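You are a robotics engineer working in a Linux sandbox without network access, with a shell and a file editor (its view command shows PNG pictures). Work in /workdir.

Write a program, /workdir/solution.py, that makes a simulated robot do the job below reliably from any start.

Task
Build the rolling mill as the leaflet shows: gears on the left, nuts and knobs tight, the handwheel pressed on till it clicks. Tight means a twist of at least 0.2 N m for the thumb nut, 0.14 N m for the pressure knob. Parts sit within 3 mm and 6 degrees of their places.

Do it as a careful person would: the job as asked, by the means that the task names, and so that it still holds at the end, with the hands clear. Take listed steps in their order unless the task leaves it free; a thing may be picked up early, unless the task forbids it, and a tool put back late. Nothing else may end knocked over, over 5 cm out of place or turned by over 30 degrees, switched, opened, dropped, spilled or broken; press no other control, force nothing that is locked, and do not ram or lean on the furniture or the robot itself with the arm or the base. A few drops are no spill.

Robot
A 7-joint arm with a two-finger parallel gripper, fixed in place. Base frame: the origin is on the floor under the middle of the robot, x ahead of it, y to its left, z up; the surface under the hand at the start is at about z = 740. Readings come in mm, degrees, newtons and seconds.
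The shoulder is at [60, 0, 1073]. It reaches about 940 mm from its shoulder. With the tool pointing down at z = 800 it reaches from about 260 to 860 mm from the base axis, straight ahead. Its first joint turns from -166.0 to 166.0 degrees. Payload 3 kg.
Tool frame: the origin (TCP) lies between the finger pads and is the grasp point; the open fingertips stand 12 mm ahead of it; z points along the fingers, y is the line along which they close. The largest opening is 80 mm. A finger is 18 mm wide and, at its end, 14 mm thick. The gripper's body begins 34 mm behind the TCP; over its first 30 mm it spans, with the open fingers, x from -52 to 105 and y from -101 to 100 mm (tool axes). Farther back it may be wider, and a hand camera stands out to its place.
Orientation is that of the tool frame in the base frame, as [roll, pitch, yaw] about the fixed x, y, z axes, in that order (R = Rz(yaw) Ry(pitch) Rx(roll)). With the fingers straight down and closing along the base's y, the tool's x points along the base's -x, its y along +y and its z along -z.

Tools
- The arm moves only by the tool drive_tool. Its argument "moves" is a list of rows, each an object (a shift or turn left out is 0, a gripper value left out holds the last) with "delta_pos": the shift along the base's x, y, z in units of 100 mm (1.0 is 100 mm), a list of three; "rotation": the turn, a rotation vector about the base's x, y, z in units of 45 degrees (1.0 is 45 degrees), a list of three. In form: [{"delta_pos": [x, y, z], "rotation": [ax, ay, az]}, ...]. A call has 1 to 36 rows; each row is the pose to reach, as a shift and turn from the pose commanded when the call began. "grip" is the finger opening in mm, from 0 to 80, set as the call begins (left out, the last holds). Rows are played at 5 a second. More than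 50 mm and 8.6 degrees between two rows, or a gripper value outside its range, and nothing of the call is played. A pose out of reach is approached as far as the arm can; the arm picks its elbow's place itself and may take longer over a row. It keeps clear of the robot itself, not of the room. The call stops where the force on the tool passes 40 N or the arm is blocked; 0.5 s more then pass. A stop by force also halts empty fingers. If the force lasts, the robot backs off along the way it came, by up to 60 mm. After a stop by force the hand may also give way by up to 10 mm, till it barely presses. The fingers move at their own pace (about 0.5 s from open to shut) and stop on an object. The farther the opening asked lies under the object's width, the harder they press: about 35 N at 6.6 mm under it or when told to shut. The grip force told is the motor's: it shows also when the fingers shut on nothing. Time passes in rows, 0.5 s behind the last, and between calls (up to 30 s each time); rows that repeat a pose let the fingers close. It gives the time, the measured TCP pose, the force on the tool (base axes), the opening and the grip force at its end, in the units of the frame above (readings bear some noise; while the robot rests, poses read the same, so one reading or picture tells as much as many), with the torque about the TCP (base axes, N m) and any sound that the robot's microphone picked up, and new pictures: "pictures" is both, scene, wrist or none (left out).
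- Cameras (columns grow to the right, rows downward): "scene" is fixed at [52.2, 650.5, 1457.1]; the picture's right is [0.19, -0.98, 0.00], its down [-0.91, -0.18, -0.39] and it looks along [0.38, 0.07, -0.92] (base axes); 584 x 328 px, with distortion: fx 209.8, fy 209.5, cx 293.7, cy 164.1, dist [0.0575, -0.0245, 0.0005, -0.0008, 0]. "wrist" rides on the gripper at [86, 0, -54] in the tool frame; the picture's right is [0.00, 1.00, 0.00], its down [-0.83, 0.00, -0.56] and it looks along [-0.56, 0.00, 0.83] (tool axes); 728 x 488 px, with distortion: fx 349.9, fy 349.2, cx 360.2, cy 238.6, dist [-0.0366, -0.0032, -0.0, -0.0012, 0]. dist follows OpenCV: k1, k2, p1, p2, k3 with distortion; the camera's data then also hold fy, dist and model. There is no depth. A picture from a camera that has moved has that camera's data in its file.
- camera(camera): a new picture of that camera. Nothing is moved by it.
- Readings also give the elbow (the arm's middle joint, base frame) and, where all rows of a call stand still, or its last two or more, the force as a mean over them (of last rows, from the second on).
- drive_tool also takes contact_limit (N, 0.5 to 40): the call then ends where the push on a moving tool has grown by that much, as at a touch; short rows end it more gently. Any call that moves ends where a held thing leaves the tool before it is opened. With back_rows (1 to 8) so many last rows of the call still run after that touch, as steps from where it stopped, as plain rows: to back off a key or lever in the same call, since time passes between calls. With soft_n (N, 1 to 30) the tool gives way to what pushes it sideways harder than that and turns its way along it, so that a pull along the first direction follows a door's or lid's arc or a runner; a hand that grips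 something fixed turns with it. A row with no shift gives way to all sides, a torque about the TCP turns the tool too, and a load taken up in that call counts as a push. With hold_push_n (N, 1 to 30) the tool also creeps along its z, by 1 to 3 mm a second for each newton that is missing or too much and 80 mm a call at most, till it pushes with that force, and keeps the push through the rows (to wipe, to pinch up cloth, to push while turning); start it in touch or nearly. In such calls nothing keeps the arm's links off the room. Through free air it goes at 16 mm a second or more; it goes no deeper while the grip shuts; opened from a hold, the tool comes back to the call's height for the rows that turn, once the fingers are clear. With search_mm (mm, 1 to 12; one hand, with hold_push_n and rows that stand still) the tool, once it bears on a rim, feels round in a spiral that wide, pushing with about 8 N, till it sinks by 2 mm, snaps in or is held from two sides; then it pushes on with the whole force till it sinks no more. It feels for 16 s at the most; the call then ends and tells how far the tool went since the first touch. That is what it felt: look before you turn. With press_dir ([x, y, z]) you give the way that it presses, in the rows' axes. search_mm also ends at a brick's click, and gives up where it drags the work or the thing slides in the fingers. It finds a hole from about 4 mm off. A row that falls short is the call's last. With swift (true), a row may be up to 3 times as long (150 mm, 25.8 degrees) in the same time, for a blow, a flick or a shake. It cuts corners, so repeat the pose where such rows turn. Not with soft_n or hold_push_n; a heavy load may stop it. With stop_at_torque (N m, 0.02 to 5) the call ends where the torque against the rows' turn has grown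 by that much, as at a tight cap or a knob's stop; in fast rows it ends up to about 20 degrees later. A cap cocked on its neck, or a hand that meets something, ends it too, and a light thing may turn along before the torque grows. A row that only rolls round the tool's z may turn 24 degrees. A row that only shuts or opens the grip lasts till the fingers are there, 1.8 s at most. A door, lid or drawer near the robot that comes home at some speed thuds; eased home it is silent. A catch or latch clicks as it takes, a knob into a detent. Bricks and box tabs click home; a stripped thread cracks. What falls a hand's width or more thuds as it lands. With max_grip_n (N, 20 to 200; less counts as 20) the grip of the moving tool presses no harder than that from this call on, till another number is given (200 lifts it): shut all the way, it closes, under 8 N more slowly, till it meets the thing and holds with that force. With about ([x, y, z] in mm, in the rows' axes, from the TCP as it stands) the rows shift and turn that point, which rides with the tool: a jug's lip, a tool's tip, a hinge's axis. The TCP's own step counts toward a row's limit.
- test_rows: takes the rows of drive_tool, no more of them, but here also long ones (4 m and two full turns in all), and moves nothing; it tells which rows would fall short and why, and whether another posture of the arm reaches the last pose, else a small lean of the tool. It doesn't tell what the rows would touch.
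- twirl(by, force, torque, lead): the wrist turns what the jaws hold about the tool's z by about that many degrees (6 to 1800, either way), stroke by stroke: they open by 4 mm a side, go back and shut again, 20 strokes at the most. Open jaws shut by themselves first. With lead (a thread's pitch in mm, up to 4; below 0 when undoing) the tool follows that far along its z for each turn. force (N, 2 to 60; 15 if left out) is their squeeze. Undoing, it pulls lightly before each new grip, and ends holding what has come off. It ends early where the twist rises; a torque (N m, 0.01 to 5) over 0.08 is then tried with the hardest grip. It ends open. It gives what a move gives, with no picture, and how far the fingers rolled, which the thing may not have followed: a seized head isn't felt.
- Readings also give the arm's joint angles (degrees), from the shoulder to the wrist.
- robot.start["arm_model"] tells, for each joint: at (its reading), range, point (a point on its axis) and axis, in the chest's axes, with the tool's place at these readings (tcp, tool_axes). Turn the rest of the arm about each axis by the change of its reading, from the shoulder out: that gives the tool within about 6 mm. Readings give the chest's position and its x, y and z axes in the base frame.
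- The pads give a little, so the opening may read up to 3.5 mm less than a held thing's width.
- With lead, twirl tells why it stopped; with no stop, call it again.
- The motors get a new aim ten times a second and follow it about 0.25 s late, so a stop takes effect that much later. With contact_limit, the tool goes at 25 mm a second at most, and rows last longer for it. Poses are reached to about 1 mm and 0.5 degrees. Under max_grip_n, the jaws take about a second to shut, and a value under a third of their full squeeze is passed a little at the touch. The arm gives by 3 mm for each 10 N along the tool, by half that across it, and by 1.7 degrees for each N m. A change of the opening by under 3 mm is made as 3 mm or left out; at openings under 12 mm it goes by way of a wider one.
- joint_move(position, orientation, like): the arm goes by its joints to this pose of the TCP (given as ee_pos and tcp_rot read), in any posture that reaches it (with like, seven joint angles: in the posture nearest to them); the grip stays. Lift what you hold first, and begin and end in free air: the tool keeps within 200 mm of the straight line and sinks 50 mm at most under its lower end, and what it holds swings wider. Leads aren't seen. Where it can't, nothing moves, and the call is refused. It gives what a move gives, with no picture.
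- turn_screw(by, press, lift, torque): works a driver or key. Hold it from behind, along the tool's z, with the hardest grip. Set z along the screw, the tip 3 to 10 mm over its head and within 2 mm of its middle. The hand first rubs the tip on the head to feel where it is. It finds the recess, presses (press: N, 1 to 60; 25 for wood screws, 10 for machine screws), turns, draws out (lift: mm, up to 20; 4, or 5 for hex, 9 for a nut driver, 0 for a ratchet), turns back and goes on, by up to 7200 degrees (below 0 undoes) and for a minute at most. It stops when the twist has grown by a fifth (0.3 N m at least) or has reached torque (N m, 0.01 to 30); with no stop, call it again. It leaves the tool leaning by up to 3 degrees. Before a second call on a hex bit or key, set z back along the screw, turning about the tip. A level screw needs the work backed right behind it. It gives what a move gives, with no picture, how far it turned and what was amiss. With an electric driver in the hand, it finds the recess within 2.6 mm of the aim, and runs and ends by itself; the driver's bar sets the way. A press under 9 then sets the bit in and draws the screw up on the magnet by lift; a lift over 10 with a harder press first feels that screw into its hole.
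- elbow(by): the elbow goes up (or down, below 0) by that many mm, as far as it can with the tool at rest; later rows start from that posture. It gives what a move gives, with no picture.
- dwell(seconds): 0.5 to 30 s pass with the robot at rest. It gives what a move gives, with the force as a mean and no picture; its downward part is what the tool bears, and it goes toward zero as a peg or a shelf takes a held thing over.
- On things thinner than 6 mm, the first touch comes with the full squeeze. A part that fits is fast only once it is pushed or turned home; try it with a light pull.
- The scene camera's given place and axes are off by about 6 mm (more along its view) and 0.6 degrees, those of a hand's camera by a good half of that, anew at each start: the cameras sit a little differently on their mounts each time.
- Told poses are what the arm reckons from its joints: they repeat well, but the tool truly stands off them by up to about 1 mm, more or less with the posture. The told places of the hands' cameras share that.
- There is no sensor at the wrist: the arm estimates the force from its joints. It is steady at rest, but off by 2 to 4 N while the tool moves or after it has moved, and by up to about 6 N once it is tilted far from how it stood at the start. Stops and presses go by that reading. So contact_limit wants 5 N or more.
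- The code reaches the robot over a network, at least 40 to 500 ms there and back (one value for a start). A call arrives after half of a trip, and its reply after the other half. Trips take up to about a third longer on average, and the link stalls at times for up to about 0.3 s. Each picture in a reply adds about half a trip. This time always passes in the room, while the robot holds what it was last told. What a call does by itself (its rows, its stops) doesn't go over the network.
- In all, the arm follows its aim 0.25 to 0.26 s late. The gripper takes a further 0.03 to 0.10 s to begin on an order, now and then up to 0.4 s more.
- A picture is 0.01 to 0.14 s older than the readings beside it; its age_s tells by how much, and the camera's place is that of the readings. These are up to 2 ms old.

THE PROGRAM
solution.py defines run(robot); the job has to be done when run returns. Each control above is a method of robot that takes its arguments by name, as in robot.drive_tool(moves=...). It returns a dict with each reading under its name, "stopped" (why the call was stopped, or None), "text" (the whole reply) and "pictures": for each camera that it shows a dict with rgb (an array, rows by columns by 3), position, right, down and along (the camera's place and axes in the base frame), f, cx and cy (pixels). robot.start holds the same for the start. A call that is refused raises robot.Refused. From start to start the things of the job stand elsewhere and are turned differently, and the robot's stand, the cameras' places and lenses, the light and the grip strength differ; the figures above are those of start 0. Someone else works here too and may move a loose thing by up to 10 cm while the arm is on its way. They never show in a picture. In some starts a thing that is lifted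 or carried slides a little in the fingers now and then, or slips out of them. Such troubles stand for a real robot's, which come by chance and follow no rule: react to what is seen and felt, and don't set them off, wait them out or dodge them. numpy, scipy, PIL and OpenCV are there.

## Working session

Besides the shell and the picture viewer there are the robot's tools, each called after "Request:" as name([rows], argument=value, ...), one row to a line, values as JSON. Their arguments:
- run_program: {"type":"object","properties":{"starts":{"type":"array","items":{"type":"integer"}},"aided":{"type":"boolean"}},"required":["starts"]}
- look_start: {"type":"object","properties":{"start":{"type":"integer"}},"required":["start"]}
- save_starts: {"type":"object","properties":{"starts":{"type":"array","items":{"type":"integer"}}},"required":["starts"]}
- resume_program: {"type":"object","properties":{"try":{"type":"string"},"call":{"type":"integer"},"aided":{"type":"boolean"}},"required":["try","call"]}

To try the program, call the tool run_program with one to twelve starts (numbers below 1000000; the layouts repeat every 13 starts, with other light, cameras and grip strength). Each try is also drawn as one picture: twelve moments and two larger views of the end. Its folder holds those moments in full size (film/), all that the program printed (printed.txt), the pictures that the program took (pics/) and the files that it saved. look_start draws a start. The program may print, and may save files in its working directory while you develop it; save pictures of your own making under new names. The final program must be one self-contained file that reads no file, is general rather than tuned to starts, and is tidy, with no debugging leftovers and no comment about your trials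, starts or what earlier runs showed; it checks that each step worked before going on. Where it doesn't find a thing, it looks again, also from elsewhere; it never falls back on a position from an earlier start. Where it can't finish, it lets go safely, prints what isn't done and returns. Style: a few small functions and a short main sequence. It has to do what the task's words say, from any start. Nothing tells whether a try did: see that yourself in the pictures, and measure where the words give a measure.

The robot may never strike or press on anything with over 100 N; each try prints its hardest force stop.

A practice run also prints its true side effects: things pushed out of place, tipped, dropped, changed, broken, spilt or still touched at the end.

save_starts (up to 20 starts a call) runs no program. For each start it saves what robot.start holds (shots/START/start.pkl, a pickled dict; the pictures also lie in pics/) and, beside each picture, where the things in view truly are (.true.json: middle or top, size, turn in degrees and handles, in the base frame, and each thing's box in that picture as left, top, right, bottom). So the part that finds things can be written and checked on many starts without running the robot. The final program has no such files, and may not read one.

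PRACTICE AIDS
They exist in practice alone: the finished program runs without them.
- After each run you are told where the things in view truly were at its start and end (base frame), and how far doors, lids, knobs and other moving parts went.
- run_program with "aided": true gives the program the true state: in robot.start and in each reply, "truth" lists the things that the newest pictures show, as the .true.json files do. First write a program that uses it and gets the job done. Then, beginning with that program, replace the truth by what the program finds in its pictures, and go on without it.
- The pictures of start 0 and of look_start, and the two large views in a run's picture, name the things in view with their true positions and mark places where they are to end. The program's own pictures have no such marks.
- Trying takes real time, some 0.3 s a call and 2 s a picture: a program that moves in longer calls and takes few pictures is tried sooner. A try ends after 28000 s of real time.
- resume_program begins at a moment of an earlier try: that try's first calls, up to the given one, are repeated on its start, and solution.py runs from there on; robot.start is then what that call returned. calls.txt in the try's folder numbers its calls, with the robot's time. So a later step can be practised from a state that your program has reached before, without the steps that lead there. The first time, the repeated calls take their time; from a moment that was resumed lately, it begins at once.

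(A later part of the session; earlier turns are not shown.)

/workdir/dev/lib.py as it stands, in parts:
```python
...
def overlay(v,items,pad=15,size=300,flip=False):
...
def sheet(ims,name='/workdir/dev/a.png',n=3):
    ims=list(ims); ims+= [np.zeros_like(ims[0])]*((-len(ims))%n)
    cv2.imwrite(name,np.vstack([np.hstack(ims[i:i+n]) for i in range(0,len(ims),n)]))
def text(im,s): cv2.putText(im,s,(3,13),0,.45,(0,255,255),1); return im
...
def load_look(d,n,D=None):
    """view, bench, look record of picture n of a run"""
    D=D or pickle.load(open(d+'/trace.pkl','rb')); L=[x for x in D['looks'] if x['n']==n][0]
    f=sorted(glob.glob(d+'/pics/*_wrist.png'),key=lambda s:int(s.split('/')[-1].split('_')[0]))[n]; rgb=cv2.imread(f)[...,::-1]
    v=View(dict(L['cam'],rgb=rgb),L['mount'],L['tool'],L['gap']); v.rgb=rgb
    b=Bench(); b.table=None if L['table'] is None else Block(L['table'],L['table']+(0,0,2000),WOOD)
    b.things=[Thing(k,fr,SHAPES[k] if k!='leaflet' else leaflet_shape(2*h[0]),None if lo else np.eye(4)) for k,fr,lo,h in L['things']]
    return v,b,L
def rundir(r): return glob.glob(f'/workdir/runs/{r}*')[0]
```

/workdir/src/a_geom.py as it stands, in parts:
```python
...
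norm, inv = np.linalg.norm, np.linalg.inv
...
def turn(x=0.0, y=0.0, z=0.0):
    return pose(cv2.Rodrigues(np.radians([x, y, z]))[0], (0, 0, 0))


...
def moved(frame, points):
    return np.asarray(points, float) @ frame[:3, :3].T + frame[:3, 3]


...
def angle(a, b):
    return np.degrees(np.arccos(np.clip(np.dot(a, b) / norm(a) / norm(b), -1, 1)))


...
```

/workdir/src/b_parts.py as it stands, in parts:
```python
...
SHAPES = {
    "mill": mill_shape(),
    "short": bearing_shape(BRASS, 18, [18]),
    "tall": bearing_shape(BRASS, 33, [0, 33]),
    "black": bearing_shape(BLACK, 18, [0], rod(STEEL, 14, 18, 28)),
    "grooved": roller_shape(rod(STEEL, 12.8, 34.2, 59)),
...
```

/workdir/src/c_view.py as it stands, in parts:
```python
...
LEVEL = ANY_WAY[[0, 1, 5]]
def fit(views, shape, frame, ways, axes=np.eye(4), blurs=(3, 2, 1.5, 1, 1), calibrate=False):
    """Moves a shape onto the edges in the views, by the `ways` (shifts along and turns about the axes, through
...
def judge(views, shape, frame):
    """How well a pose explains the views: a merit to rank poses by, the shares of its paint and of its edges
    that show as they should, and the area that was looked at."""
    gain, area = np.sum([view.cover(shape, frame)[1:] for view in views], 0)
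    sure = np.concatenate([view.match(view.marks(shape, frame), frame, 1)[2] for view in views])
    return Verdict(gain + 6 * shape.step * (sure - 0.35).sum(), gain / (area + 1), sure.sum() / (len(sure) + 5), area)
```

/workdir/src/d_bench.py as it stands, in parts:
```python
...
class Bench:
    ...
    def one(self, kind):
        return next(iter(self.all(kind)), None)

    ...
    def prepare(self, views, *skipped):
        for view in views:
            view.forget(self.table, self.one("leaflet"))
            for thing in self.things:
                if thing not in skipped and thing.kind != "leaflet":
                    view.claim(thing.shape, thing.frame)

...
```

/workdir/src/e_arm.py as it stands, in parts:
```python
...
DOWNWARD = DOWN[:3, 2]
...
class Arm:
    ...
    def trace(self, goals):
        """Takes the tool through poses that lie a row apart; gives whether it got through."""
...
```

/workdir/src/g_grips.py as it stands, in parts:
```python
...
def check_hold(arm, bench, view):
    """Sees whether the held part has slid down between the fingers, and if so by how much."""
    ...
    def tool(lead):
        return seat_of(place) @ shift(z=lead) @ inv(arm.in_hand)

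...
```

```bash
cd /workdir; export OMP_NUM_THREADS=1; cat dev/k1.py; cat dev/k3.py; grep -n -A16 '^Fitting\|^FITTINGS' src/b_parts.py | head -40; grep -n -A32 '^def fit' src/c_view.py; grep -n 'ANY_WAY\|^LEVEL' src/[a-d]*.py; grep -n '"knob"' src/b_parts.py
```

```text
# k1.py RUN.. : held knobs at check_hold, with what came of it
exec(open('dev/lib.py').read())
import re
ims=[]
for r in sys.argv[1:]:
    d=rundir(r); s=open(d+'/log.txt').read(); D=pickle.load(open(d+'/trace.pkl','rb'))
    for m in re.finditer(r'pic (\d+)\n *> check_hold.*?\n(.*?)([<!] (insert|set_down)[^\n]*)',s,re.S):
        n=int(m[1]); L=[x for x in D['looks'] if x['n']==n][0]
        if L['held'][0]!='knob': continue
        v,b,L=load_look(d,n,D); bad='!' in m[3] or 'search' in m[2]
        print(r,n,'search' in m[2],re.findall(r'enter left.*?\]',m[2]),m[3][:70])
        if bad: ims.append(text(overlay(v,[(SHAPES['knob'],L['tool']@L['held'][1])],25,380,True),f'{r[-2:]} {n} {m[4]}'))
sheet(ims,n=4)
# taps per knob entry
import re,glob,sys,numpy as np
np.set_printoptions(precision=1,suppress=True,sign=' ')
for f in sorted(sum([glob.glob(f'runs/{r}*/log.txt') for r in sys.argv[1:]],[])):
    s=open(f).read(); out=[]
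    for part in re.split(r'\n> mount ',s)[1:]:
        if not part.startswith('knob'): continue
        for m in re.finditer(r'> (insert|set_down) *\n *> enter(.*?)([<!]) enter ([^\n]*)(.*?)([<!]) (insert|set_down)',part,re.S):
            t=m[2][m[2].find('< check_hold'):]
            n=len(re.findall(r"contact_limit': 6.0",t)); l=re.search(r'\[(.*?)\]',m[4])
            out.append(f"{m[1][0]}{n}{'' if not l else np.array(l[1].split(),float)}{'' if m[6]=='<' else 'FAIL'}")
    print(f[5:16],' '.join(out).replace('[ ','[').replace('  ',' '))
108:Fitting = namedtuple("Fitting", "entry near force lowest", defaults=[0])
109:FITTINGS = dict(short=Fitting(79.5, 60, 35, 89), tall=Fitting(61.5, 40, 35, 89), black=Fitting(28, 20, 35, 107),
110-                grooved=Fitting(88, 2.8, 30), plain=Fitting(55, 2.8, 30), bridge=Fitting(28, 2.8, 35),
111-                nut=Fitting(16.5, 11.5, 7), knob=Fitting(12.7, 16, 7), wheel=Fitting(18.5, 2.8, 33))
170:def fit(views, shape, frame, ways, axes=np.eye(4), blurs=(3, 2, 1.5, 1, 1), calibrate=False):
171-    """Moves a shape onto the edges in the views, by the `ways` (shifts along and turns about the axes, through
172-    the shape's middle); `calibrate` also frees the camera's mount."""
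173-    for count, blur in enumerate(blurs):
174-        if count % 3 == 0:
175-            marks = [view.marks(shape, frame) for view in views]
176-        pivot = pose(axes[:3, :3], moved(frame, shape.middle))
177-        nudged = [pivot @ twist(0.01 * way) @ inv(pivot) @ frame for way in ways]
178-        rows, misses, weights = [], [], []
179-        for view, seen in zip(views, marks):
180-            normal, target, sure = view.match(seen, frame, blur)
181-            cases = [frame, *nudged, *(view.frame @ twist(-0.01 * way) @ inv(view.frame) @ frame for way in ANY_WAY if calibrate)]
182-            across = (view.pixels(np.array([moved(each, seen[:, :3]) for each in cases])) * normal).sum(-1)
183-            rows.append((across[1:] - across[0]).T / 0.01)
184-            misses.append(target - across[0])
185-            weights.append(sure)
186-        rows, misses, weights = np.vstack(rows), np.concatenate(misses), np.concatenate(weights)
187-        step = np.linalg.solve((rows.T * weights) @ rows + 0.5 * np.eye(rows.shape[1]), (rows.T * weights) @ misses)
188-        frame = pivot @ twist(step[:len(ways)] @ ways) @ inv(pivot) @ frame
189-        if calibrate:
190-            mount = views[0].mount @ twist(step[len(ways):])
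191-            for view in views:
192-                view.mount = mount
193-    return frame
194-
195-
196-Verdict = namedtuple("Verdict", "merit paint edges area")
197-
198-
199-def judge(views, shape, frame):
200-    """How well a pose explains the views: a merit to rank poses by, the shares of its paint and of its edges
201-    that show as they should, and the area that was looked at."""
202-    gain, area = np.sum([view.cover(shape, frame)[1:] for view in views], 0)
src/c_view.py:166:ANY_WAY = np.eye(6)
src/c_view.py:167:LEVEL = ANY_WAY[[0, 1, 5]]
src/c_view.py:181:            cases = [frame, *nudged, *(view.frame @ twist(-0.01 * way) @ inv(view.frame) @ frame for way in ANY_WAY if calibrate)]
src/d_bench.py:119:    ways = ANY_WAY[[0, 1, 2, 5]] if thing.perched and len(views) > 1 else LEVEL
src/d_bench.py:123:        frame = fit(views, thing.shape, thing.frame, ANY_WAY, blurs=rough + (3, 2, 1.5, 1, 1))
42:    "knob": Shape([rod(BLACK, 32.6, -12.6, 0), rod(STEEL, 10, -36, -12.6), rod(STEEL, 16, -39, -36),
53:              (["holder", "rest"], [PINE]), (["short", "tall", "nut"], [BRASS]), (["black", "knob"], [STEEL, BLACK])]
85:    "knob": [(UPRIGHT, 1), (turn(y=72), 360), (turn(y=95), 360), (OVER, 1)],
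104:         ("bridge", shift(z=106)), *pair("nut", 117.5, POST_Y), *pair("knob", 156.5), ("wheel", shift(65, 0, 77) @ LYING @ turn(z=180))]
```

```bash
cd /workdir; export OMP_NUM_THREADS=1; timeout 120 python3 dev/k3.py runs/044_start7[02-689] runs/044_start8[01] 2>&1 | cut -c1-230 | head -70; cat dev/lib.py | head -50
```

```text
import pickle,glob,sys,time,os
for f in sorted(glob.glob('/workdir/src/[a-z]_*.py')): exec(compile(open(f).read(),f,'exec'))
np.set_printoptions(precision=2,suppress=True,linewidth=170)
KINDS={'short bearing':'short','tall bearing':'tall','black bearing':'black','grooved roller':'grooved','plain roller':'plain','mill bridge':'bridge','thumb nut':'nut','pressure knob':'knob','red handwheel':'wheel','screw holder':'holder','roller rest':'rest','leaflet':'leaflet'}
CAMPOSE=pose(np.array([[0,1,0],[-.827,0,-.562],[-.562,0,.827]]).T,(86,0,-54))
def mkview(p,gap=80,mount=np.eye(4)):
    axes=np.array([p["right"],p["down"],p["along"]]).T
    v=View(p,mount,pose(axes,p['position'])@inv(CAMPOSE),gap); v.rgb=np.asarray(p['rgb']); return v
def rgb_of(v): return v.rgb if hasattr(v,'rgb') else ((v.tone/15.8)**2-4).clip(0,255)
def edge_px(v,items):
    pts=[np.zeros((0,2))]
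    for sh,T in items:
        P=moved(T,sh.seen_from(moved(inv(T),v.eye))[:,:3]); pts.append(v.pixels(P))
    return np.vstack(pts)
def whole(v,things,k=1):
    im=cv2.resize((255*(rgb_of(v)[...,::-1]/255)**.75).astype(np.uint8),None,fx=k,fy=k); im=np.ascontiguousarray(im)
    m=cv2.resize(v.counts,im.shape[1::-1])==0; im[m]=im[m]*.6
    for p in edge_px(v,[(t.shape,t.frame) for t in things]): cv2.circle(im,tuple(np.round((p+.5)*k*16-8).astype(int)),6,(255,255,0),-1,cv2.LINE_8,4)
    for t in things: cv2.putText(im,t.kind,tuple((v.pixels(t.middle)*k+(12,-12)).astype(int)),0,.4,(0,255,255),1)
    return im
def overlay(v,items,pad=15,size=300,flip=False):
    pts=edge_px(v,items)
    if len(pts)==0: return np.zeros((size,size,3),np.uint8)
    lo=pts.min(0)-pad;hi=pts.max(0)+pad;c=(lo+hi)/2;k=size/(hi-lo).max()
    n=size; s=-k if flip else k
    M=np.array([[s,0,n/2-s*c[0]],[0,s,n/2-s*c[1]]])
    im=cv2.warpAffine((255*(rgb_of(v)[...,::-1]/255)**.75).astype(np.uint8),M,(n,n),flags=cv2.INTER_CUBIC)
    for p in pts@M[:,:2].T+M[:,2]: cv2.circle(im,tuple(np.round(p*16).astype(int)),12,(255,255,0),-1,cv2.LINE_AA,4)
    return im
def sheet(ims,name='/workdir/dev/a.png',n=3):
    ims=list(ims); ims+= [np.zeros_like(ims[0])]*((-len(ims))%n)
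    cv2.imwrite(name,np.vstack([np.hstack(ims[i:i+n]) for i in range(0,len(ims),n)]))
def text(im,s): cv2.putText(im,s,(3,13),0,.45,(0,255,255),1); return im
def compare(things,truth):
    out=[]; used=set()
    for t in truth:
        k=KINDS[t['name']]; c=np.array(t['centre']); m=[x for x in things if x.kind==k and norm(x.middle-c)<15]
        if not m: out.append(f'MISSING {k}{c}'); continue
        x=m[0]; used.add(id(x)); tilt=angle(x.frame[:3,2],(0,0,1)); v=getattr(x,'verdict',None)
        bad=norm(x.middle-c)>6 or (k not in('grooved','plain') and abs(tilt-t['tilt'])>8)
        if bad or (v and (v.paint<.65 or v.edges<.5)): out.append(f"{'BAD ' if bad else ''}{k} d{norm(x.middle-c):.1f} t{tilt:.0f}/{t['tilt']}"+(f" p{v.paint:.2f} e{v.edges:.2f}" if v else ''))
    out+=[f'EXTRA {x.kind}{x.middle.round()}' for x in things if id(x) not in used and x.kind not in('mill','leaflet','rest','holder')]
    return out

def load_survey(f):
    LOG,mount,things,start=pickle.load(open(f,'rb')); vs=[]
    for p,tool,gap,tr in LOG: v=View(p,mount,tool,gap); vs.append(v)
    truth=list({(t['name'],tuple(t['centre'])):t for *_,tr in LOG for t in tr if t['name']!='leaflet'}.values())
    return vs,truth,[fr for k,fr,_ in things if k=='mill'][0],start
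```

```bash
cd /workdir; export OMP_NUM_THREADS=1; grep -n -A14 'def load_look' dev/lib.py; grep -n 'enter' dev/trace.py; sed -n 42,44p src/b_parts.py
cat > dev/k4.py <<'E'
exec(open('dev/lib.py').read())
import re
ims=[]
for r in sys.argv[1:]:
    d=rundir(r); s=open(d+'/log.txt').read(); D=pickle.load(open(d+'/trace.pkl','rb'))
    for m in re.finditer(r'pic (\d+)\n *> check_hold.*?\n(.*?)([<!] (insert|set_down)[^\n]*)',s,re.S):
        n=int(m[1]); L=[x for x in D['looks'] if x['n']==n][0]
        if L['held'][0]!='knob': continue
        v,b,L=load_look(d,n,D); tool=L['tool']; sh=SHAPES['knob']; f0=tool@L['held'][1]
        b.prepare([v],*b.things)
        res=[]
        for by in (0,-5,5,-10,10):
            f=fit([v],sh,tool@turn(y=by)@inv(tool)@f0,np.array([[-(inv(tool)@moved(f0,sh.middle).tolist().__add__([1]))[2]*0+0,0,1,0,0,0],[np.radians((inv(tool)@np.r_[moved(f0,sh.middle),1])[2]),0,0,0,1,0]]),tool,(4,3,2,2,1.5,1.5))
            j=judge([v],sh,f); tip=moved(inv(tool),moved(f,(0,0,-45)))-moved(inv(tool),moved(f0,(0,0,-45)))
            res.append((j.merit,tip,j.edges))
        best=max(res,key=lambda x:x[0]); j0=judge([v],sh,f0)
        taps=len(re.findall(r"contact_limit': 6.0",m[2].split('enter left')[0])); l=re.findall(r'enter left.*?\[(.*?)\]',m[2])
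        print(r[-2:],n,m[4][0],'taps',taps,'left',l[:1],'FAIL' if '!' in m[3] else '', 'tip',best[1].round(1),f'merit {best[0]:.0f}/{j0.merit:.0f} e{best[2]:.2f}/{j0.edges:.2f}', 'toolx',(inv(b.one('mill').frame)@tool)[:2,0].round(1),'lean',round(angle(tool[:3,2],DOWNWARD)))
E
timeout 500 python3 dev/k4.py 044_start7{0,2,3,4,5,6,8,9} 044_start8{0,1} 2>&1 | cut -c1-200
```

```text
51:def load_look(d,n,D=None):
52-    """view, bench, look record of picture n of a run"""
53-    D=D or pickle.load(open(d+'/trace.pkl','rb')); L=[x for x in D['looks'] if x['n']==n][0]
54-    f=sorted(glob.glob(d+'/pics/*_wrist.png'),key=lambda s:int(s.split('/')[-1].split('_')[0]))[n]; rgb=cv2.imread(f)[...,::-1]
55-    v=View(dict(L['cam'],rgb=rgb),L['mount'],L['tool'],L['gap']); v.rgb=rgb
56-    b=Bench(); b.table=None if L['table'] is None else Block(L['table'],L['table']+(0,0,2000),WOOD)
57-    b.things=[Thing(k,fr,SHAPES[k] if k!='leaflet' else leaflet_shape(2*h[0]),None if lo else np.eye(4)) for k,fr,lo,h in L['things']]
58-    return v,b,L
59-def rundir(r): return glob.glob(f'/workdir/runs/{r}*')[0]
64:_wrap('insert',after=lambda r,a,b,p:f"left {(inv(seat_of(p))@a.held.frame)[:3,3]}"); _wrap('enter',after=lambda r,a,b,p:f"left {(inv(seat_of(p))@a.held.frame)[:3,3]}")
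    "knob": Shape([rod(BLACK, 32.6, -12.6, 0), rod(STEEL, 10, -36, -12.6), rod(STEEL, 16, -39, -36),
                   rod(STEEL, 9.2, -46, -39), rod(STEEL, 9.2, -46, -51.2, taper=1)], step=1.5),
    "wheel": Shape([rod(RED, 82.5, 3, 9.5), *(rod(RED, 82.5, *span, taper=3) for span in ((3, 0), (9.5, 12.5))), rod(RED, 23.6, 12.5, 35.6)]),
70 75 i taps 1 left [' 0.5  0.7 10.9']  tip [ 0.9 -0.  -0.7] merit 683/591 e0.44/0.39 toolx [-0.3  1. ] lean 0
70 81 s taps 19 left [] FAIL tip [ 2.6 -0.   2.5] merit 538/465 e0.34/0.25 toolx [0.7 0.1] lean 48
70 82 s taps 20 left [] FAIL tip [2.8 0.  2.5] merit 640/570 e0.38/0.30 toolx [0.7 0.1] lean 48
70 92 s taps 3 left ['-2.4 -0.2  5.6']  tip [ 0.5 -0.   1.3] merit 759/32 e0.61/0.25 toolx [ 0.1 -0.8] lean 36
70 96 i taps 11 left ['2.9 0.2 9.1']  tip [-1.5  0.  -1.6] merit 578/402 e0.37/0.25 toolx [-0.5  0.9] lean 0
72 74 s taps 6 left ['-0.7  1.8  5.1']  tip [ 0.   0.  -1.2] merit 695/243 e0.60/0.27 toolx [0.7 0. ] lean 42
72 78 i taps 1 left ['0.8 0.1 9.5']  tip [ 0.7 -0.   0.7] merit 674/510 e0.42/0.33 toolx [-0.3  1. ] lean 0
72 84 s taps 1 left ['-0.4  0.3  5.3']  tip [0.3 0.  0.5] merit 976/533 e0.68/0.47 toolx [0.8 0. ] lean 36
72 88 i taps 1 left [' 0.6 -0.6  9.7']  tip [0.1 0.  1.2] merit 630/359 e0.41/0.26 toolx [-0.5  0.9] lean 0
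73 109 s taps 1 left [' 0.2 -0.2  5.3']  tip [-4.1 -0.   2. ] merit 161/7 e0.30/0.22 toolx [ 0.8 -0. ] lean 36
73 141 s taps 1 left ['-0.1  0.5  5.1']  tip [3.4 0.  2.6] merit 974/928 e0.34/0.35 toolx [ 0.8 -0. ] lean 36
73 145 i taps 9 left ['3.  0.2 9.4']  tip [-1.3  0.  -0.3] merit 512/386 e0.38/0.30 toolx [-0.3  1. ] lean 0
73 201 s taps 1 left [' 0.2 -0.2  4.9']  tip [-0.9 -0.   1.7] merit 444/-61 e0.54/0.28 toolx [0.7 0. ] lean 48
73 205 i taps 2 left [' 2.4 -0.4  9.7']  tip [-0.5 -0.  -0.5] merit 726/668 e0.52/0.49 toolx [-0.3  1. ] lean 0
74 69 i taps 2 left [' 2.5  0.5 10. ']  tip [-0.5 -0.  -1.1] merit 707/383 e0.46/0.27 toolx [-0.3  1. ] lean 0
74 80 s taps 1 left ['-0.3  0.5  5.3']  tip [-0.1 -0.  -0.5] merit 1096/1020 e0.63/0.57 toolx [ 0.4 -0.2] lean 66
74 84 i taps 16 left ['-0.5  0.3 13.1'] FAIL tip [-0.2  0.  -0.1] merit 505/487 e0.37/0.36 toolx [-0.5  0.9] lean 0
74 85 s taps 19 left [] FAIL tip [-5.8  0.   0.2] merit 814/226 e0.49/0.21 toolx [-1.   0.2] lean 0
74 91 s taps 1 left ['0.1 0.2 5.2']  tip [0.1 0.  0.6] merit 582/310 e0.55/0.41 toolx [ 0.7 -0.4] lean 36
74 95 i taps 16 left ['-0.2 -0.1 12.8'] FAIL tip [ 0.3  0.  -0.3] merit 617/517 e0.44/0.38 toolx [-0.5  0.9] lean 0
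74 96 s taps 19 left [] FAIL tip [-6.7 -0.   0.3] merit 928/155 e0.61/0.18 toolx [-1.   0.2] lean 0
74 102 s taps 1 left ['-0.4  0.1  4.7']  tip [-0.1  0.   0.8] merit 727/271 e0.62/0.39 toolx [ 0.7 -0.4] lean 36
74 106 i taps 8 left [' 3.  -0.1  9.8']  tip [-0.2 -0.  -0.9] merit 490/257 e0.39/0.25 toolx [-0.5  0.9] lean 0
75 82 s taps 1 left ['0.4 0.1 5. ']  tip [-0.3  0.   1.7] merit 697/129 e0.54/0.28 toolx [ 0.8 -0. ] lean 36
75 86 i taps 1 left ['0.7 0.3 9.8']  tip [-1.1  0.  -0.6] merit 352/239 e0.30/0.23 toolx [-0.3  1. ] lean 0
75 92 s taps 1 left ['-0.  -0.3  5.2']  tip [-0.  -0.   0.2] merit 471/440 e0.46/0.44 toolx [ 0.8 -0. ] lean 36
75 96 i taps 1 left ['-0.1 -0.2  9.1']  tip [ 2.2 -0.  -0.1] merit 371/211 e0.33/0.24 toolx [-0.5  0.9] lean 0
76 94 s taps 3 left [' 1.7 -0.6  5.7']  tip [ 1.4 -0.  -0.8] merit 813/368 e0.68/0.48 toolx [ 0.7 -0. ] lean 48
76 98 i taps 4 left ['2.  0.9 9.4']  tip [-0.3 -0.  -0. ] merit 637/638 e0.34/0.34 toolx [-0.5  0.9] lean 0
76 104 s taps 1 left ['-0.3  0.3  5.7']  tip [ 0.9 -0.   0.8] merit 891/322 e0.64/0.36 toolx [ 0.8 -0. ] lean 36
76 108 i taps 3 left ['2.1 0.4 9.3']  tip [-1.5 -0.  -0.3] merit 548/434 e0.33/0.26 toolx [-0.7  0.7] lean 1
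78 71 s taps 1 left ['0.7 0.1 5.7']  tip [ 0.4 -0.   0.7] merit 594/91 e0.64/0.37 toolx [-0.7  0. ] lean 42
78 75 i taps 11 left ['1.7 1.1 9.6']  tip [ 0.2 -0.  -0. ] merit 937/921 e0.53/0.52 toolx [-0.3  1. ] lean 0
78 81 s taps 1 left ['-0.2 -0.4  4.4']  tip [ 0.4 -0.   0.2] merit 790/443 e0.56/0.40 toolx [ 0.8 -0. ] lean 35
78 91 i taps 4 left ['1.8 0.2 9.5']  tip [-1.1 -0.   0.2] merit 530/405 e0.47/0.40 toolx [-0.5  0.9] lean 0
79 76 s taps 1 left ['-0.5 -0.6  9.5'] FAIL tip [ 2.8  0.  -2.1] merit 69/-63 e0.31/0.23 toolx [ 0.9 -0. ] lean 24
79 77 s taps 1 left ['-0.9 -0.5  9.3'] FAIL tip [-6.  -0.   2.7] merit 38/-109 e0.22/0.21 toolx [ 0.9 -0. ] lean 24
79 83 s taps 1 left ['-0.4  0.2  5.2']  tip [0.1 0.  0.9] merit 815/349 e0.62/0.39 toolx [0.8 0. ] lean 36
79 87 i taps 1 left [' 0.5  0.2 10. ']  tip [0.1 0.  0.9] merit 838/591 e0.48/0.34 toolx [-0.3  1. ] lean 0
79 93 s taps 1 left ['-0.9 -0.2  5.3']  tip [ 0.3 -0.   1.2] merit 739/274 e0.58/0.34 toolx [ 0.8 -0. ] lean 36
79 97 i taps 1 left [' 0.8 -0.3  9.8']  tip [ 0.5 -0.   0.5] merit 935/711 e0.58/0.46 toolx [-0.3  1. ] lean 1
80 71 i taps 1 left [' 0.9 -0.  10.1']  tip [ 0.7 -0.  -0.2] merit 762/706 e0.46/0.43 toolx [-0.3  1. ] lean 0
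80 77 s taps 1 left ['-0.6 -0.5  5.2']  tip [-0.3 -0.   0.9] merit 807/359 e0.59/0.38 toolx [ 0.8 -0. ] lean 36
80 81 i taps 2 left [' 1.4 -0.8  9.6']  tip [-0.9  0.   0.4] merit 538/466 e0.45/0.41 toolx [-0.5  0.9] lean 0
81 75 i taps 3 left ['2.1 0.6 9.6']  tip [ 0.4 -0.  -0.3] merit 715/634 e0.46/0.41 toolx [-0.3  1. ] lean 1
81 81 s taps 4 left [' 1.9 -0.1  6. ']  tip [1.3 0.  0.3] merit 677/373 e0.58/0.42 toolx [ 0.8 -0.1] lean 36
81 85 i taps 18 left ['-1.8 -2.6 12.7'] FAIL tip [0.5 0.  0.3] merit 661/636 e0.43/0.42 toolx [-0.3  1. ] lean 0
81 86 s taps 19 left [] FAIL tip [-6.3  0.  -0.5] merit 1284/765 e0.47/0.22 toolx [-1.   0.1] lean 0
81 121 s taps 4 left [' 1.2 -2.1  5. ']  tip [0.2 0.  2. ] merit 440/-157 e0.55/0.27 toolx [-0.5 -0.4] lean 48
81 125 i taps 11 left ['2.2 0.4 9.5']  tip [ 0.2 -0.  -0.2] merit 546/498 e0.38/0.35 toolx [-0.3  1. ] lean 0
```

```bash
cd /workdir; export OMP_NUM_THREADS=1; cat > dev/k5.py <<'E'
exec(open('dev/lib.py').read())
import re
ims=[]
for r in sys.argv[1:]:
    d=rundir(r); s=open(d+'/log.txt').read(); D=pickle.load(open(d+'/trace.pkl','rb'))
    for m in re.finditer(r'pic (\d+)\n *> check_hold.*?\n(.*?)([<!] (insert|set_down)[^\n]*)',s,re.S):
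        n=int(m[1]); L=[x for x in D['looks'] if x['n']==n][0]
        if L['held'][0]!='knob' or m[4]!='insert': continue
        v,b,L=load_look(d,n,D); tool=L['tool']; sh=SHAPES['knob']; f0=tool@L['held'][1]; M=b.one('mill').frame
        b.prepare([v],*b.things); k=np.radians(moved(inv(tool),moved(f0,sh.middle))[2])
        f=fit([v],sh,f0,np.array([[0,0,1,0,0,0],[k,0,0,0,1,0],[0,1,0,0,0,0],[0,0,0,1,0,0]]),tool,(4,3,2,2,1.5,1.5))
        tip=moved(inv(M),moved(f,(0,0,-48)))-moved(inv(M),moved(f0,(0,0,-48))); hd=moved(inv(M),moved(f,(0,0,-6)))-moved(inv(M),moved(f0,(0,0,-6)))
        br=b.one('bridge'); g=fit([v],br.shape,br.frame,LEVEL,blurs=(4,3,2,2,1.5,1.5)); c=moved(inv(br.frame),f0[:3,3]); c[2]=30
        bo=moved(inv(M),moved(g,c))-moved(inv(M),moved(br.frame,c))
        taps=len(re.findall(r"contact_limit': 6.0",m[2].split('enter left')[0])); l=re.findall(r'enter left.*?\[(.*?)\]',m[2])
        print(r[-2:],n,'taps',taps,'left',l[:1],'FAIL' if '!' in m[3] else '', 'tip',tip[:2].round(1),'head',hd[:2].round(1),'bridge',bo[:2].round(1),'x',round(moved(inv(M),f0[:3,3])[0]))
        if n in (84,95,85) : ims.append(text(overlay(v,[(sh,f0),(br.shape,br.frame)],5,560,True),f'{r[-2:]} {n}'))
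sheet(ims,n=2)
E
timeout 500 python3 dev/k5.py 044_start7{0,2,3,4,5,6,8,9} 044_start8{0,1} 2>&1 | cut -c1-200; for r in 74 81 72; do grep -h 'insert left' runs/044_start$r/log.txt | sed 's/.*left//; s/ t=.*//' | tr -d '\n' | tr -s ' '; echo; done; grep -n -A3 '"bridge":' src/b_parts.py | head -8
```

```text
70 75 taps 1 left [' 0.5  0.7 10.9']  tip [0.  0.2] head [0.1 0. ] bridge [-0.3  0.9] x 47
70 96 taps 11 left ['2.9 0.2 9.1']  tip [ 1.7 -0. ] head [0.6 0.3] bridge [-1.1  1.4] x -48
72 78 taps 1 left ['0.8 0.1 9.5']  tip [-1. -0.] head [-0.4 -0.1] bridge [0.3 1.9] x 47
72 88 taps 1 left [' 0.6 -0.6  9.7']  tip [-0.9 -0.1] head [-0.3 -0.2] bridge [-1.5  2. ] x -48
73 145 taps 9 left ['3.  0.2 9.4']  tip [ 1.3 -0.4] head [0.2 0.1] bridge [0.9 2.3] x 48
73 205 taps 2 left [' 2.4 -0.4  9.7']  tip [ 0.  -0.4] head [0.3 0.1] bridge [-0.2  2.2] x -47
74 69 taps 2 left [' 2.5  0.5 10. ']  tip [-0.4 -0.6] head [-0.1 -0.1] bridge [-0.8  1.6] x 48
74 84 taps 16 left ['-0.5  0.3 13.1'] FAIL tip [-0.9 -0.3] head [-0.1 -0. ] bridge [-1.3  1.7] x -47
74 95 taps 16 left ['-0.2 -0.1 12.8'] FAIL tip [-0.6 -0. ] head [-0.2 -0.1] bridge [-1.4  1.6] x -47
74 106 taps 8 left [' 3.  -0.1  9.8']  tip [-0.4 -0.4] head [-0.2 -0.1] bridge [-1.1  1.7] x -48
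75 86 taps 1 left ['0.7 0.3 9.8']  tip [-1.6 -0.8] head [-0.7 -0.2] bridge [0.3 0.8] x 48
75 96 taps 1 left ['-0.1 -0.2  9.1']  tip [-1.4 -0.7] head [-0.5 -0.3] bridge [-1.1  0.7] x -47
76 98 taps 4 left ['2.  0.9 9.4']  tip [1.4 0.7] head [0.7 0.4] bridge [0.1 2.1] x 48
76 108 taps 3 left ['2.1 0.4 9.3']  tip [1.8 0.6] head [0.6 0.6] bridge [-1.8  1.8] x -47
78 75 taps 11 left ['1.7 1.1 9.6']  tip [0.3 0.2] head [0. 0.] bridge [-0.6  1.8] x 48
78 91 taps 4 left ['1.8 0.2 9.5']  tip [ 1.1 -0.5] head [0.1 0. ] bridge [-1.2  1.8] x -47
79 87 taps 1 left [' 0.5  0.2 10. ']  tip [-0.4 -0.1] head [-0.3 -0.1] bridge [0.5 1.6] x 47
79 97 taps 1 left [' 0.8 -0.3  9.8']  tip [-0.1  0.5] head [-0.1 -0. ] bridge [-0.6  1.9] x -48
80 71 taps 1 left [' 0.9 -0.  10.1']  tip [-0.   0.4] head [-0.2 -0. ] bridge [0.8 1.4] x 48
80 81 taps 2 left [' 1.4 -0.8  9.6']  tip [-0.5 -0.5] head [-0.2 -0.1] bridge [-0.9  1.5] x -48
81 75 taps 3 left ['2.1 0.6 9.6']  tip [0.9 0.4] head [-0.  0.] bridge [0.2 1.8] x 47
81 85 taps 18 left ['-1.8 -2.6 12.7'] FAIL tip [1.1 0.4] head [0.2 0.1] bridge [-0.6  2. ] x -47
81 125 taps 11 left ['2.2 0.4 9.5']  tip [1.4 0.8] head [0.2 0.1] bridge [-0.6  1.9] x -48
 [-0.2 0.4 49. ] cpu0.4 [ 0.3 1.1 49.7] cpu0.5 [-0.1 0.5 -0.4] cpu0.4 [-0.2 0.3 18. ] cpu0.5 [-0.2 1.1 18.3] cpu0.5 [-0.1 0.8 -0.2] cpu0.4 [-0.7 0.6 15.5] cpu0.4 [ 0.1 0.3 15.1] cpu0.4 [-0.2 1.3 -0.3] cpu0.6 [ 0.6 -0.4 7.3] cpu0.7 [ 0.5 -0.9 7.5] cpu0.4 [1.3 1.7 8.7] cpu0.5 [1.4 1.1 8.7] cpu0.7 [-0.2 -1. 0.1] cpu0.6
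 [-1.2 0.2 49.1] cpu0.4 [-0.8 -0.2 48.2] cpu0.4 [-0. 0. -3.5] cpu0.4 [-1. -0.4 19.2] cpu0.4 [-0.9 -0.7 19.1] cpu0.5 [ 0.2 0.3 -0.6] cpu0.4 [-0.7 -0.6 16. ] cpu0.5 [-0.6 0. 15. ] cpu0.4 [-0.3 0.7 -0.4] cpu0.6 [-0.1 1.5 7.4] cpu0.7 [0.1 0.9 7.6] cpu0.7 [0.8 1.9 8.7] cpu0.5 [0.3 1.8 8.6] cpu0.6 [ 0.1 -0.4 -3.1] cpu0.8
 [ 0.2 0.2 48.6] cpu0.5 [ 0.3 0.3 49. ] cpu0.5 [-0.4 0.5 -0.2] cpu0.4 [ 0. 0.5 19.4] cpu0.4 [ 0.7 -0.1 18.7] cpu0.6 [-0.1 0.5 -0.4] cpu0.5 [ 0.2 0.6 13.2] cpu0.6 [ 0.3 0.1 15. ] cpu0.5 [-0.6 0.6 -0.3] cpu0.5 [-0.3 -0. 7. ] cpu0.4 [-0.3 -0.2 6.7] cpu0.4 [0.8 0.3 8.4] cpu0.5 [ 0.8 -0.3 8.3] cpu0.6 [ 0. -0.7 -0.9] cpu0.8
39:    "bridge": Shape([box(GREEN, 124, 73, 0, 12), box(GREEN, 35.5, 13, 12, 31.5)],
40-                    [rod(BLACK, d, 0, 12, s * SIDE, s * y) for s in (-1, 1) for d, y in ((9, POST_Y), (10.4, 0))]),
41-    "nut": Shape([rod(BRASS, 24.8, 3, 14.3), rod(BRASS, 16, 0, 3)], [rod(BRASS, 7.5, 0, 14.3)], step=1.5),
42-    "knob": Shape([rod(BLACK, 32.6, -12.6, 0), rod(STEEL, 10, -36, -12.6), rod(STEEL, 16, -39, -36),
--
82:    "mill": [(UPRIGHT, 360)], "holder": [(UPRIGHT, 180)], "rest": [(UPRIGHT, 180)], "bridge": [(UPRIGHT, 180)],
83-    "grooved": ROLLER_RESTS, "plain": ROLLER_RESTS, "short": BEARING_RESTS, "tall": BEARING_RESTS[:3], "black": BEARING_RESTS,
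84-    "nut": [(UPRIGHT, 1), (LYING, 360), (OVER, 1)],
```

View /workdir/dev/a.png

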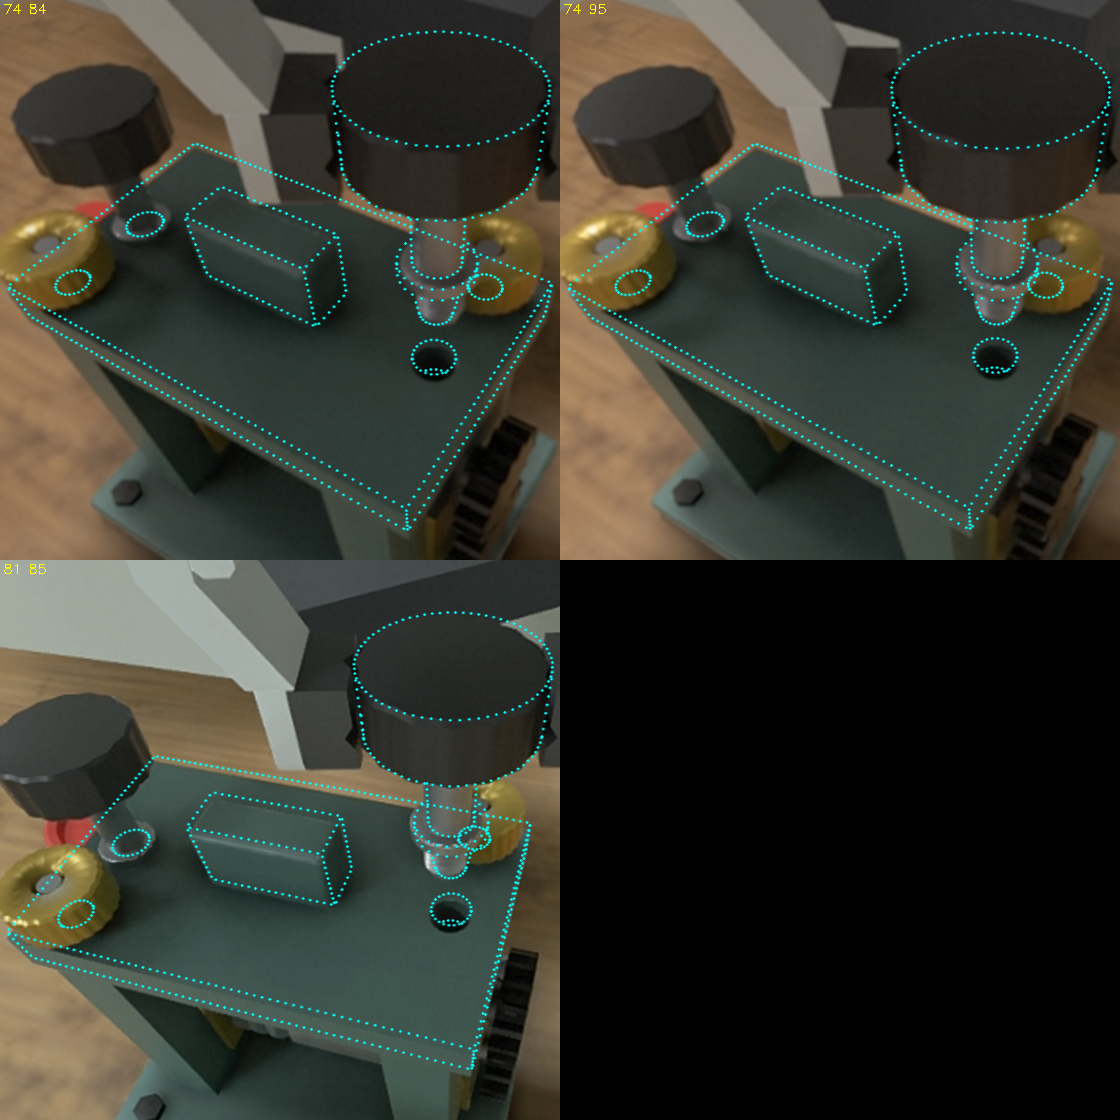

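```bash
cd /workdir; for r in 73 81; do grep -n -B7 -A1 'did not close' runs/044_start$r/log.txt | grep -v '! \(mount\|put_in\|fetch\)' | cut -c1-210 | head -34; echo ====; done; grep -n 'plan_move' runs/044_start81/log.txt | grep '<' | cut -c1-250 | tail -14
```

```text
1528-  . 998 1983s d10  [422.2 -86.1  85.3] t18 F [ 1.7 -0.1 -0.5] g 29.5 q-16,19,-12,138,59,19,-99  
1529-  . 999 1984s d2  [422.7 -85.7  74.9] t18 F [ 0.2 -0.6 -1.2] g 29.5 q-17,21,-11,137,62,18,-101  
1530-  . 1000 pic 155
1531-  . 1001 1985s d2  [422.5 -86.2  64.9] t18 F [ 1.4  0.4 -0.4] g 29.5 q-18,22,-10,136,63,18,-105  
1532-  . 1002 1987s d10 {'contact_limit': 9.0} [422.7 -85.8  30.4] t18 F [ 0.5 -1.5 -0.7] g 29.5 q-21,28,-6,133,70,16,-112  
1533-  . 1003 1989s d3 {'grip': 0.0} [422.7 -85.8  30.3] t18 F [ 0.5 -1.4 -0.7] g 15.3 q-21,28,-6,133,70,16,-112  
1534-  . 1004 1990s d3 {'grip': 29.5} [422.7 -85.8  30.3] t18 F [ 0.6 -1.5 -0.7] g 29.3 q-21,28,-6,133,70,16,-112  
1535: ! take the fingers did not close on the pressure knob
1537-> recover 
--
1568-  . 1018 2022s d2  [422.4 -85.7  74.8] t18 F [2.6 0.8 0. ] g 30.0 q-6,22,-22,136,66,22,-105  
1569-  . 1019 pic 160
1570-  . 1020 2023s d2  [422.5 -85.4  65.3] t18 F [ 2.7 -0.2  0.1] g 30.0 q-7,24,-20,136,67,23,-109  
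1571-  . 1021 2024s d2  [423.  -86.6  65.3] t18 F [ 2.9 -0.5  0. ] g 30.0 q-8,23,-20,136,67,23,-110  
1572-  . 1022 2027s d10 {'contact_limit': 9.0} [423.3 -86.3  29.6] t18 F [1.1 0.2 1. ] g 30.0 q-10,29,-17,133,74,22,-116  
1573-  . 1023 2028s d3 {'grip': 0.0} [423.3 -86.4  29.4] t18 F [1.1 0.3 1.1] g 14.4 q-10,29,-17,133,74,22,-116  
1574-  . 1024 2029s d3 {'grip': 30.0} [423.3 -86.4  29.5] t18 F [1.2 0.2 1. ] g 30.4 q-10,29,-17,133,74,22,-116  
1575: ! take the fingers did not close on the pressure knob
1577-> recover 
--
1607-  . 1037 2060s d11  [420.1 -85.1  85.7] t18 F [ 1.9 -0.3 -0.9] g 29.5 q6,22,-32,138,72,21,-96  
1608-  . 1038 2061s d2  [420.7 -86.2  74.3] t18 F [ 0.4 -0.5 -0.1] g 29.5 q4,24,-30,137,75,21,-99  
1609-  . 1039 pic 165
1610-  . 1040 2062s d2  [420.5 -86.5  65.4] t18 F [ 0.8 -1.2 -1.8] g 29.5 q3,25,-29,136,78,21,-102  
1611-  . 1041 2065s d10 {'contact_limit': 9.0} [420.3 -86.2  30. ] t18 F [1.5 0.3 0. ] g 29.5 q0,31,-25,133,86,21,-109  
1612-  . 1042 2066s d3 {'grip': 0.0} [420.3 -86.2  29.9] t18 F [1.4 0.3 0. ] g 15.3 q0,31,-25,133,86,21,-109  
1613-  . 1043 2067s d3 {'grip': 29.5} [420.3 -86.2  29.9] t18 F [1.4 0.3 0. ] g 29.3 q0,31,-25,133,86,21,-109  
1614: ! take the fingers did not close on the pressure knob
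1616-> recover 
--
1647-  . 1057 2101s d2  [421.2 -85.3  74.3] t18 F [ 1.3 -0.6 -0.6] g 30.0 q8,26,-37,135,70,32,-116  
1648-  . 1058 pic 170
1649-  . 1059 2102s d2  [420.9 -86.   64.8] t18 F [1.4 0.4 0. ] g 30.0 q7,27,-36,134,71,32,-118  
1650-  . 1060 2103s d2  [421.4 -85.8  65.1] t18 F [ 1.   0.1 -0.3] g 30.0 q7,27,-36,134,71,32,-117  
====
1365-  . 991 1769s d2  [453.2  58.7  75.4] t18 F [ 1.3 -2.2  2.1] g 30.0 q14,40,14,106,13,24,-63  
1366-  . 992 pic 100
1367-  . 993 1770s d2  [453.9  59.   64.5] t18 F [ 2.  -3.3  2.9] g 30.0 q14,41,14,106,13,24,-64  
1368-  . 994 1771s d2  [454.   59.1  64.6] t18 F [ 1.9 -3.3  2.9] g 30.0 q14,41,14,106,13,24,-64  
1369-  . 995 1774s d10 {'contact_limit': 9.0} [453.7  58.6  29.7] t18 F [ 0.9 -1.2  2.8] g 30.0 q14,46,14,104,12,21,-65  
1370-  . 996 1775s d3 {'grip': 0.0} [453.6  58.7  29.7] t18 F [ 0.  -1.2  2.1] g 15.3 q13,46,14,104,12,20,-65  
1371-  . 997 1776s d3 {'grip': 30.0} [453.6  58.7  29.7] t18 F [ 0.  -1.3  2.1] g 30.3 q13,46,14,104,12,20,-65  
1372: ! take the fingers did not close on the pressure knob
1374-> recover 
--
1405-  . 1011 1809s d2  [453.9  58.7  75. ] t18 F [ 0.5 -2.3  1. ] g 30.1 q15,40,13,106,14,25,-64  
1406-  . 1012 pic 105
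1407-  . 1013 1811s d2  [454.4  59.4  65. ] t18 F [-0.6 -1.4  0.5] g 30.1 q14,41,14,106,14,23,-65  
1408-  . 1014 1812s d2  [454.4  59.4  65. ] t18 F [-0.6 -1.4  0.5] g 30.1 q14,41,14,106,14,23,-65  
1409-  . 1015 1814s d10 {'contact_limit': 9.0} [453.3  58.9  29.9] t18 F [ 0.3 -0.8  0.7] g 30.1 q14,46,14,104,14,21,-66  
1410-  . 1016 1816s d3 {'grip': 0.0} [453.6  58.9  30.1] t19 F [ 1.4 -1.1  0.3] g 15.4 q14,46,14,104,14,21,-66  
1411-  . 1017 1817s d3 {'grip': 30.1} [453.5  59.   30.2] t18 F [ 1.3 -2.1 -0.6] g 30.4 q14,46,14,104,14,22,-66  
1412: ! take the fingers did not close on the pressure knob
1414-> recover 
--
1445-  . 1031 1850s d2  [454.2  59.4  74.4] t18 F [-0.2 -0.8  1. ] g 29.5 q19,39,9,108,14,19,-48  
1446-  . 1032 pic 110
1447-  . 1033 1851s d2  [453.   58.   65.1] t18 F [ 1.  -1.1 -0.5] g 29.5 q19,40,9,109,15,17,-48  
1448-  . 1034 1852s d2  [453.5  59.2  65.2] t18 F [-0.3 -2.  -0.6] g 29.5 q19,40,9,108,14,18,-48  
1449-  . 1035 1854s d10 {'contact_limit': 9.0} [454.2  59.2  30.2] t18 F [ 0.4 -1.5  1.4] g 29.5 q19,44,9,106,14,15,-48  
1450-  . 1036 1856s d3 {'grip': 0.0} [454.2  59.2  30.1] t18 F [ 0.4 -1.5  1.4] g 15.1 q19,45,9,106,14,15,-48  
1451-  . 1037 1857s d3 {'grip': 29.5} [454.2  59.2  30.1] t18 F [ 0.4 -1.5  1.4] g 29.2 q19,45,9,106,14,15,-48  
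1452: ! take the fingers did not close on the pressure knob
1454-> recover 
====
61: < plan_move to [  60. -180.    0.]  cpu1.3
156: < plan_move to [400.  80.   0.]  cpu1.0
651: < plan_move to [-140. -160.    0.]  cpu3.3
1017: < plan_move to [299.6 147.9  55.5] holder cpu0.2
1304: < plan_move to [300.  148.5  55.5] holder cpu0.2
1361: < plan_move to [423.2 -40.   15.6]  cpu4.1
1401: < plan_move to [403.2 -20.   15.6]  cpu4.4
1441: < plan_move to [403.2 -20.   15.6]  cpu4.4
1481: < plan_move to [403.2 -20.   15.6]  cpu4.4
1520: < plan_move to [299.8 148.4  55.5] holder cpu0.2
```

```bash
cd /workdir; export OMP_NUM_THREADS=1; cat dev/p5.py; grep -n -A14 'def room' src/a_geom.py; grep -n -A12 'def finger_shape' src/*.py; grep -n -B2 -A8 'def distance\|def outside' src/a_geom.py; head -16 src/a_geom.py; grep -n 'plan_move\|pic ' runs/044_start77/log.txt | tail -12 | cut -c1-160
```

```text
# p5.py SEED COUNT: random falls, is there a pick?
exec(open('dev/lib.py').read())
rng=np.random.default_rng(int(sys.argv[1])); runs=[d for d in sorted(glob.glob('runs/032*')) if d[-2:] not in('46','49','51')]
def case(seed):
    rng=np.random.default_rng(seed)
    d=runs[rng.integers(len(runs))]; D=pickle.load(open(d+'/trace.pkl','rb')); step=int(rng.integers(14)); S=D['snaps'][step]
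    class R: start=D['start']
    arm=Arm(R); b=Bench(); b.table=Block(S['table'],S['table']+(0,0,2000),WOOD)
    b.things=[Thing(k,fr,SHAPES[k] if k!='leaflet' else leaflet_shape(2*h[0]),None if lo else np.eye(4)) for k,fr,lo,h in S['things']]
    kind,seat=STEPS[step]; M=b.one('mill').frame; old=min(b.loose(kind),key=lambda t:apart(t.frame,M)); b.drop(old)
    for _ in range(300):
        f=rng.choice([rng.random(),1]); p=moved(inv(M),old.middle)[:2]*(1-f)+seat[:2,3]*f+rng.normal(0,40,2)
        rank=0 if kind in('grooved','plain','bridge') else int(rng.integers(len(RESTS[kind])))
        if kind=='knob': rank=int(rng.choice([1,2]))
        if kind=='wheel': rank=int(rng.choice([0,1]))
        on=abs(p[0])<72 and abs(p[1])<57
        t=Thing(kind,M@shift(*p,12*on)@turn(z=rng.uniform(0,360))@resting(kind,RESTS[kind][rank][0]),SHAPES[kind]); sk=moved(t.frame@shift(),t.shape.skin)+(0,0,1)
        if all(o.shape.room(moved(inv(o.frame),sk),5)>0 for o in b.things): break
    else: return None
    b.things.append(t); return d,step,arm,b,t,p,on
if __name__=='__main__':
  for seed in range(int(sys.argv[1]),int(sys.argv[1])+int(sys.argv[2])):
    c=case(seed)
    if not c: continue
    d,step,arm,b,t,p,on=c; t0=time.time()
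    try:
        pick=next(picks(Ways(arm,b),t,MOUNTING_GRIPS[t.kind]),None) if t.rank==0 else None
        r='direct' if pick else plan_move(arm,b,t) and 'move'
    except Trouble as e: r='FAIL'
    print(seed,d[-2:],step,t.kind,t.rank,p.round(),'plate' if on else '',r,f'{time.time()-t0:.0f}s',flush=True)
177:    def room(self, points, limit):
178-        """The least gap to the points (below 0 where they lie inside), or the limit if that is less."""
179-        points = points[(abs(points - self.middle) - self.half).max(1) < limit]
180-        return min(block.outside(points).min(initial=limit) for block in self.blocks)
src/b_parts.py:62:def finger_shape(gap):
src/b_parts.py-63-    def ring(side, half_width, inner, outer, z):
src/b_parts.py-64-        return [(x * half_width, side * (gap / 2 + y), z) for x, y in ((-1, inner), (1, inner), (1, outer), (-1, outer))]
src/b_parts.py-65-
src/b_parts.py-66-    return Shape(block for s in (-1, 1) for block in (Block(ring(s, 9, 0, 14, 12), ring(s, 9, 0, 16, -8), BLACK),
src/b_parts.py-67-                                                      Block(ring(s, 9, 2, 16, -8), ring(s, 11, 10, 30, -34), PAPER)))
src/b_parts.py-68-
src/b_parts.py-69-
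src/b_parts.py-70-def resting(kind, tilt):
src/b_parts.py-71-    """The kind's pose when it lies so tilted on the floor of the frame, with its middle over the origin."""
src/b_parts.py-72-    shape = SHAPES[kind]
src/b_parts.py-73-    x, y, _ = moved(tilt, shape.middle)
src/b_parts.py-74-    return shift(-x, -y, -moved(tilt, shape.corners)[:, 2].min()) @ tilt
90-        return Block(moved(frame, self.low), moved(frame, self.high), self.paint, self.round)
91-
92:    def outside(self, points):
93-        """About how far the points lie outside (below 0 inside)."""
94-        return (points @ self.planes[:, :3].T + self.planes[:, 3]).max(-1)
95-
96-    def span(self, points, eye, grow):
97-        """Where the lines from the points (0) to the eye (1) enter and leave the block."""
98-        slope = self.planes[:, :3] @ (eye - points).T + 1e-12
99-        t = (grow - self.planes[:, 3:] - self.planes[:, :3] @ points.T) / slope
100-        return np.where(slope < 0, t, 0).max(0, initial=0), np.where(slope > 0, t, 1).min(0, initial=1)
"""Builds the rolling mill: finds the parts with the hand camera, by fitting their shapes to the
pictures, and sets them in the leaflet's order, checking each step by sight and touch."""
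import contextlib
import itertools
from collections import Counter, namedtuple
from dataclasses import dataclass
from functools import cached_property, lru_cache

import cv2
import numpy as np
from scipy.spatial import ConvexHull
from scipy.spatial.transform import Rotation

norm, inv = np.linalg.norm, np.linalg.inv
cv2.setNumThreads(1)

366: > plan_move 
367: ! plan_move the short bearing lies where the hand cannot take it
375:  . 201 pic 60
377:  . 203 pic 61
379:  . 205 pic 62
385: > plan_move 
386: ! plan_move the short bearing lies where the hand cannot take it
394:  . 208 pic 63
396:  . 210 pic 64
398:  . 212 pic 65
404: > plan_move 
405: ! plan_move the short bearing lies where the hand cannot take it
```

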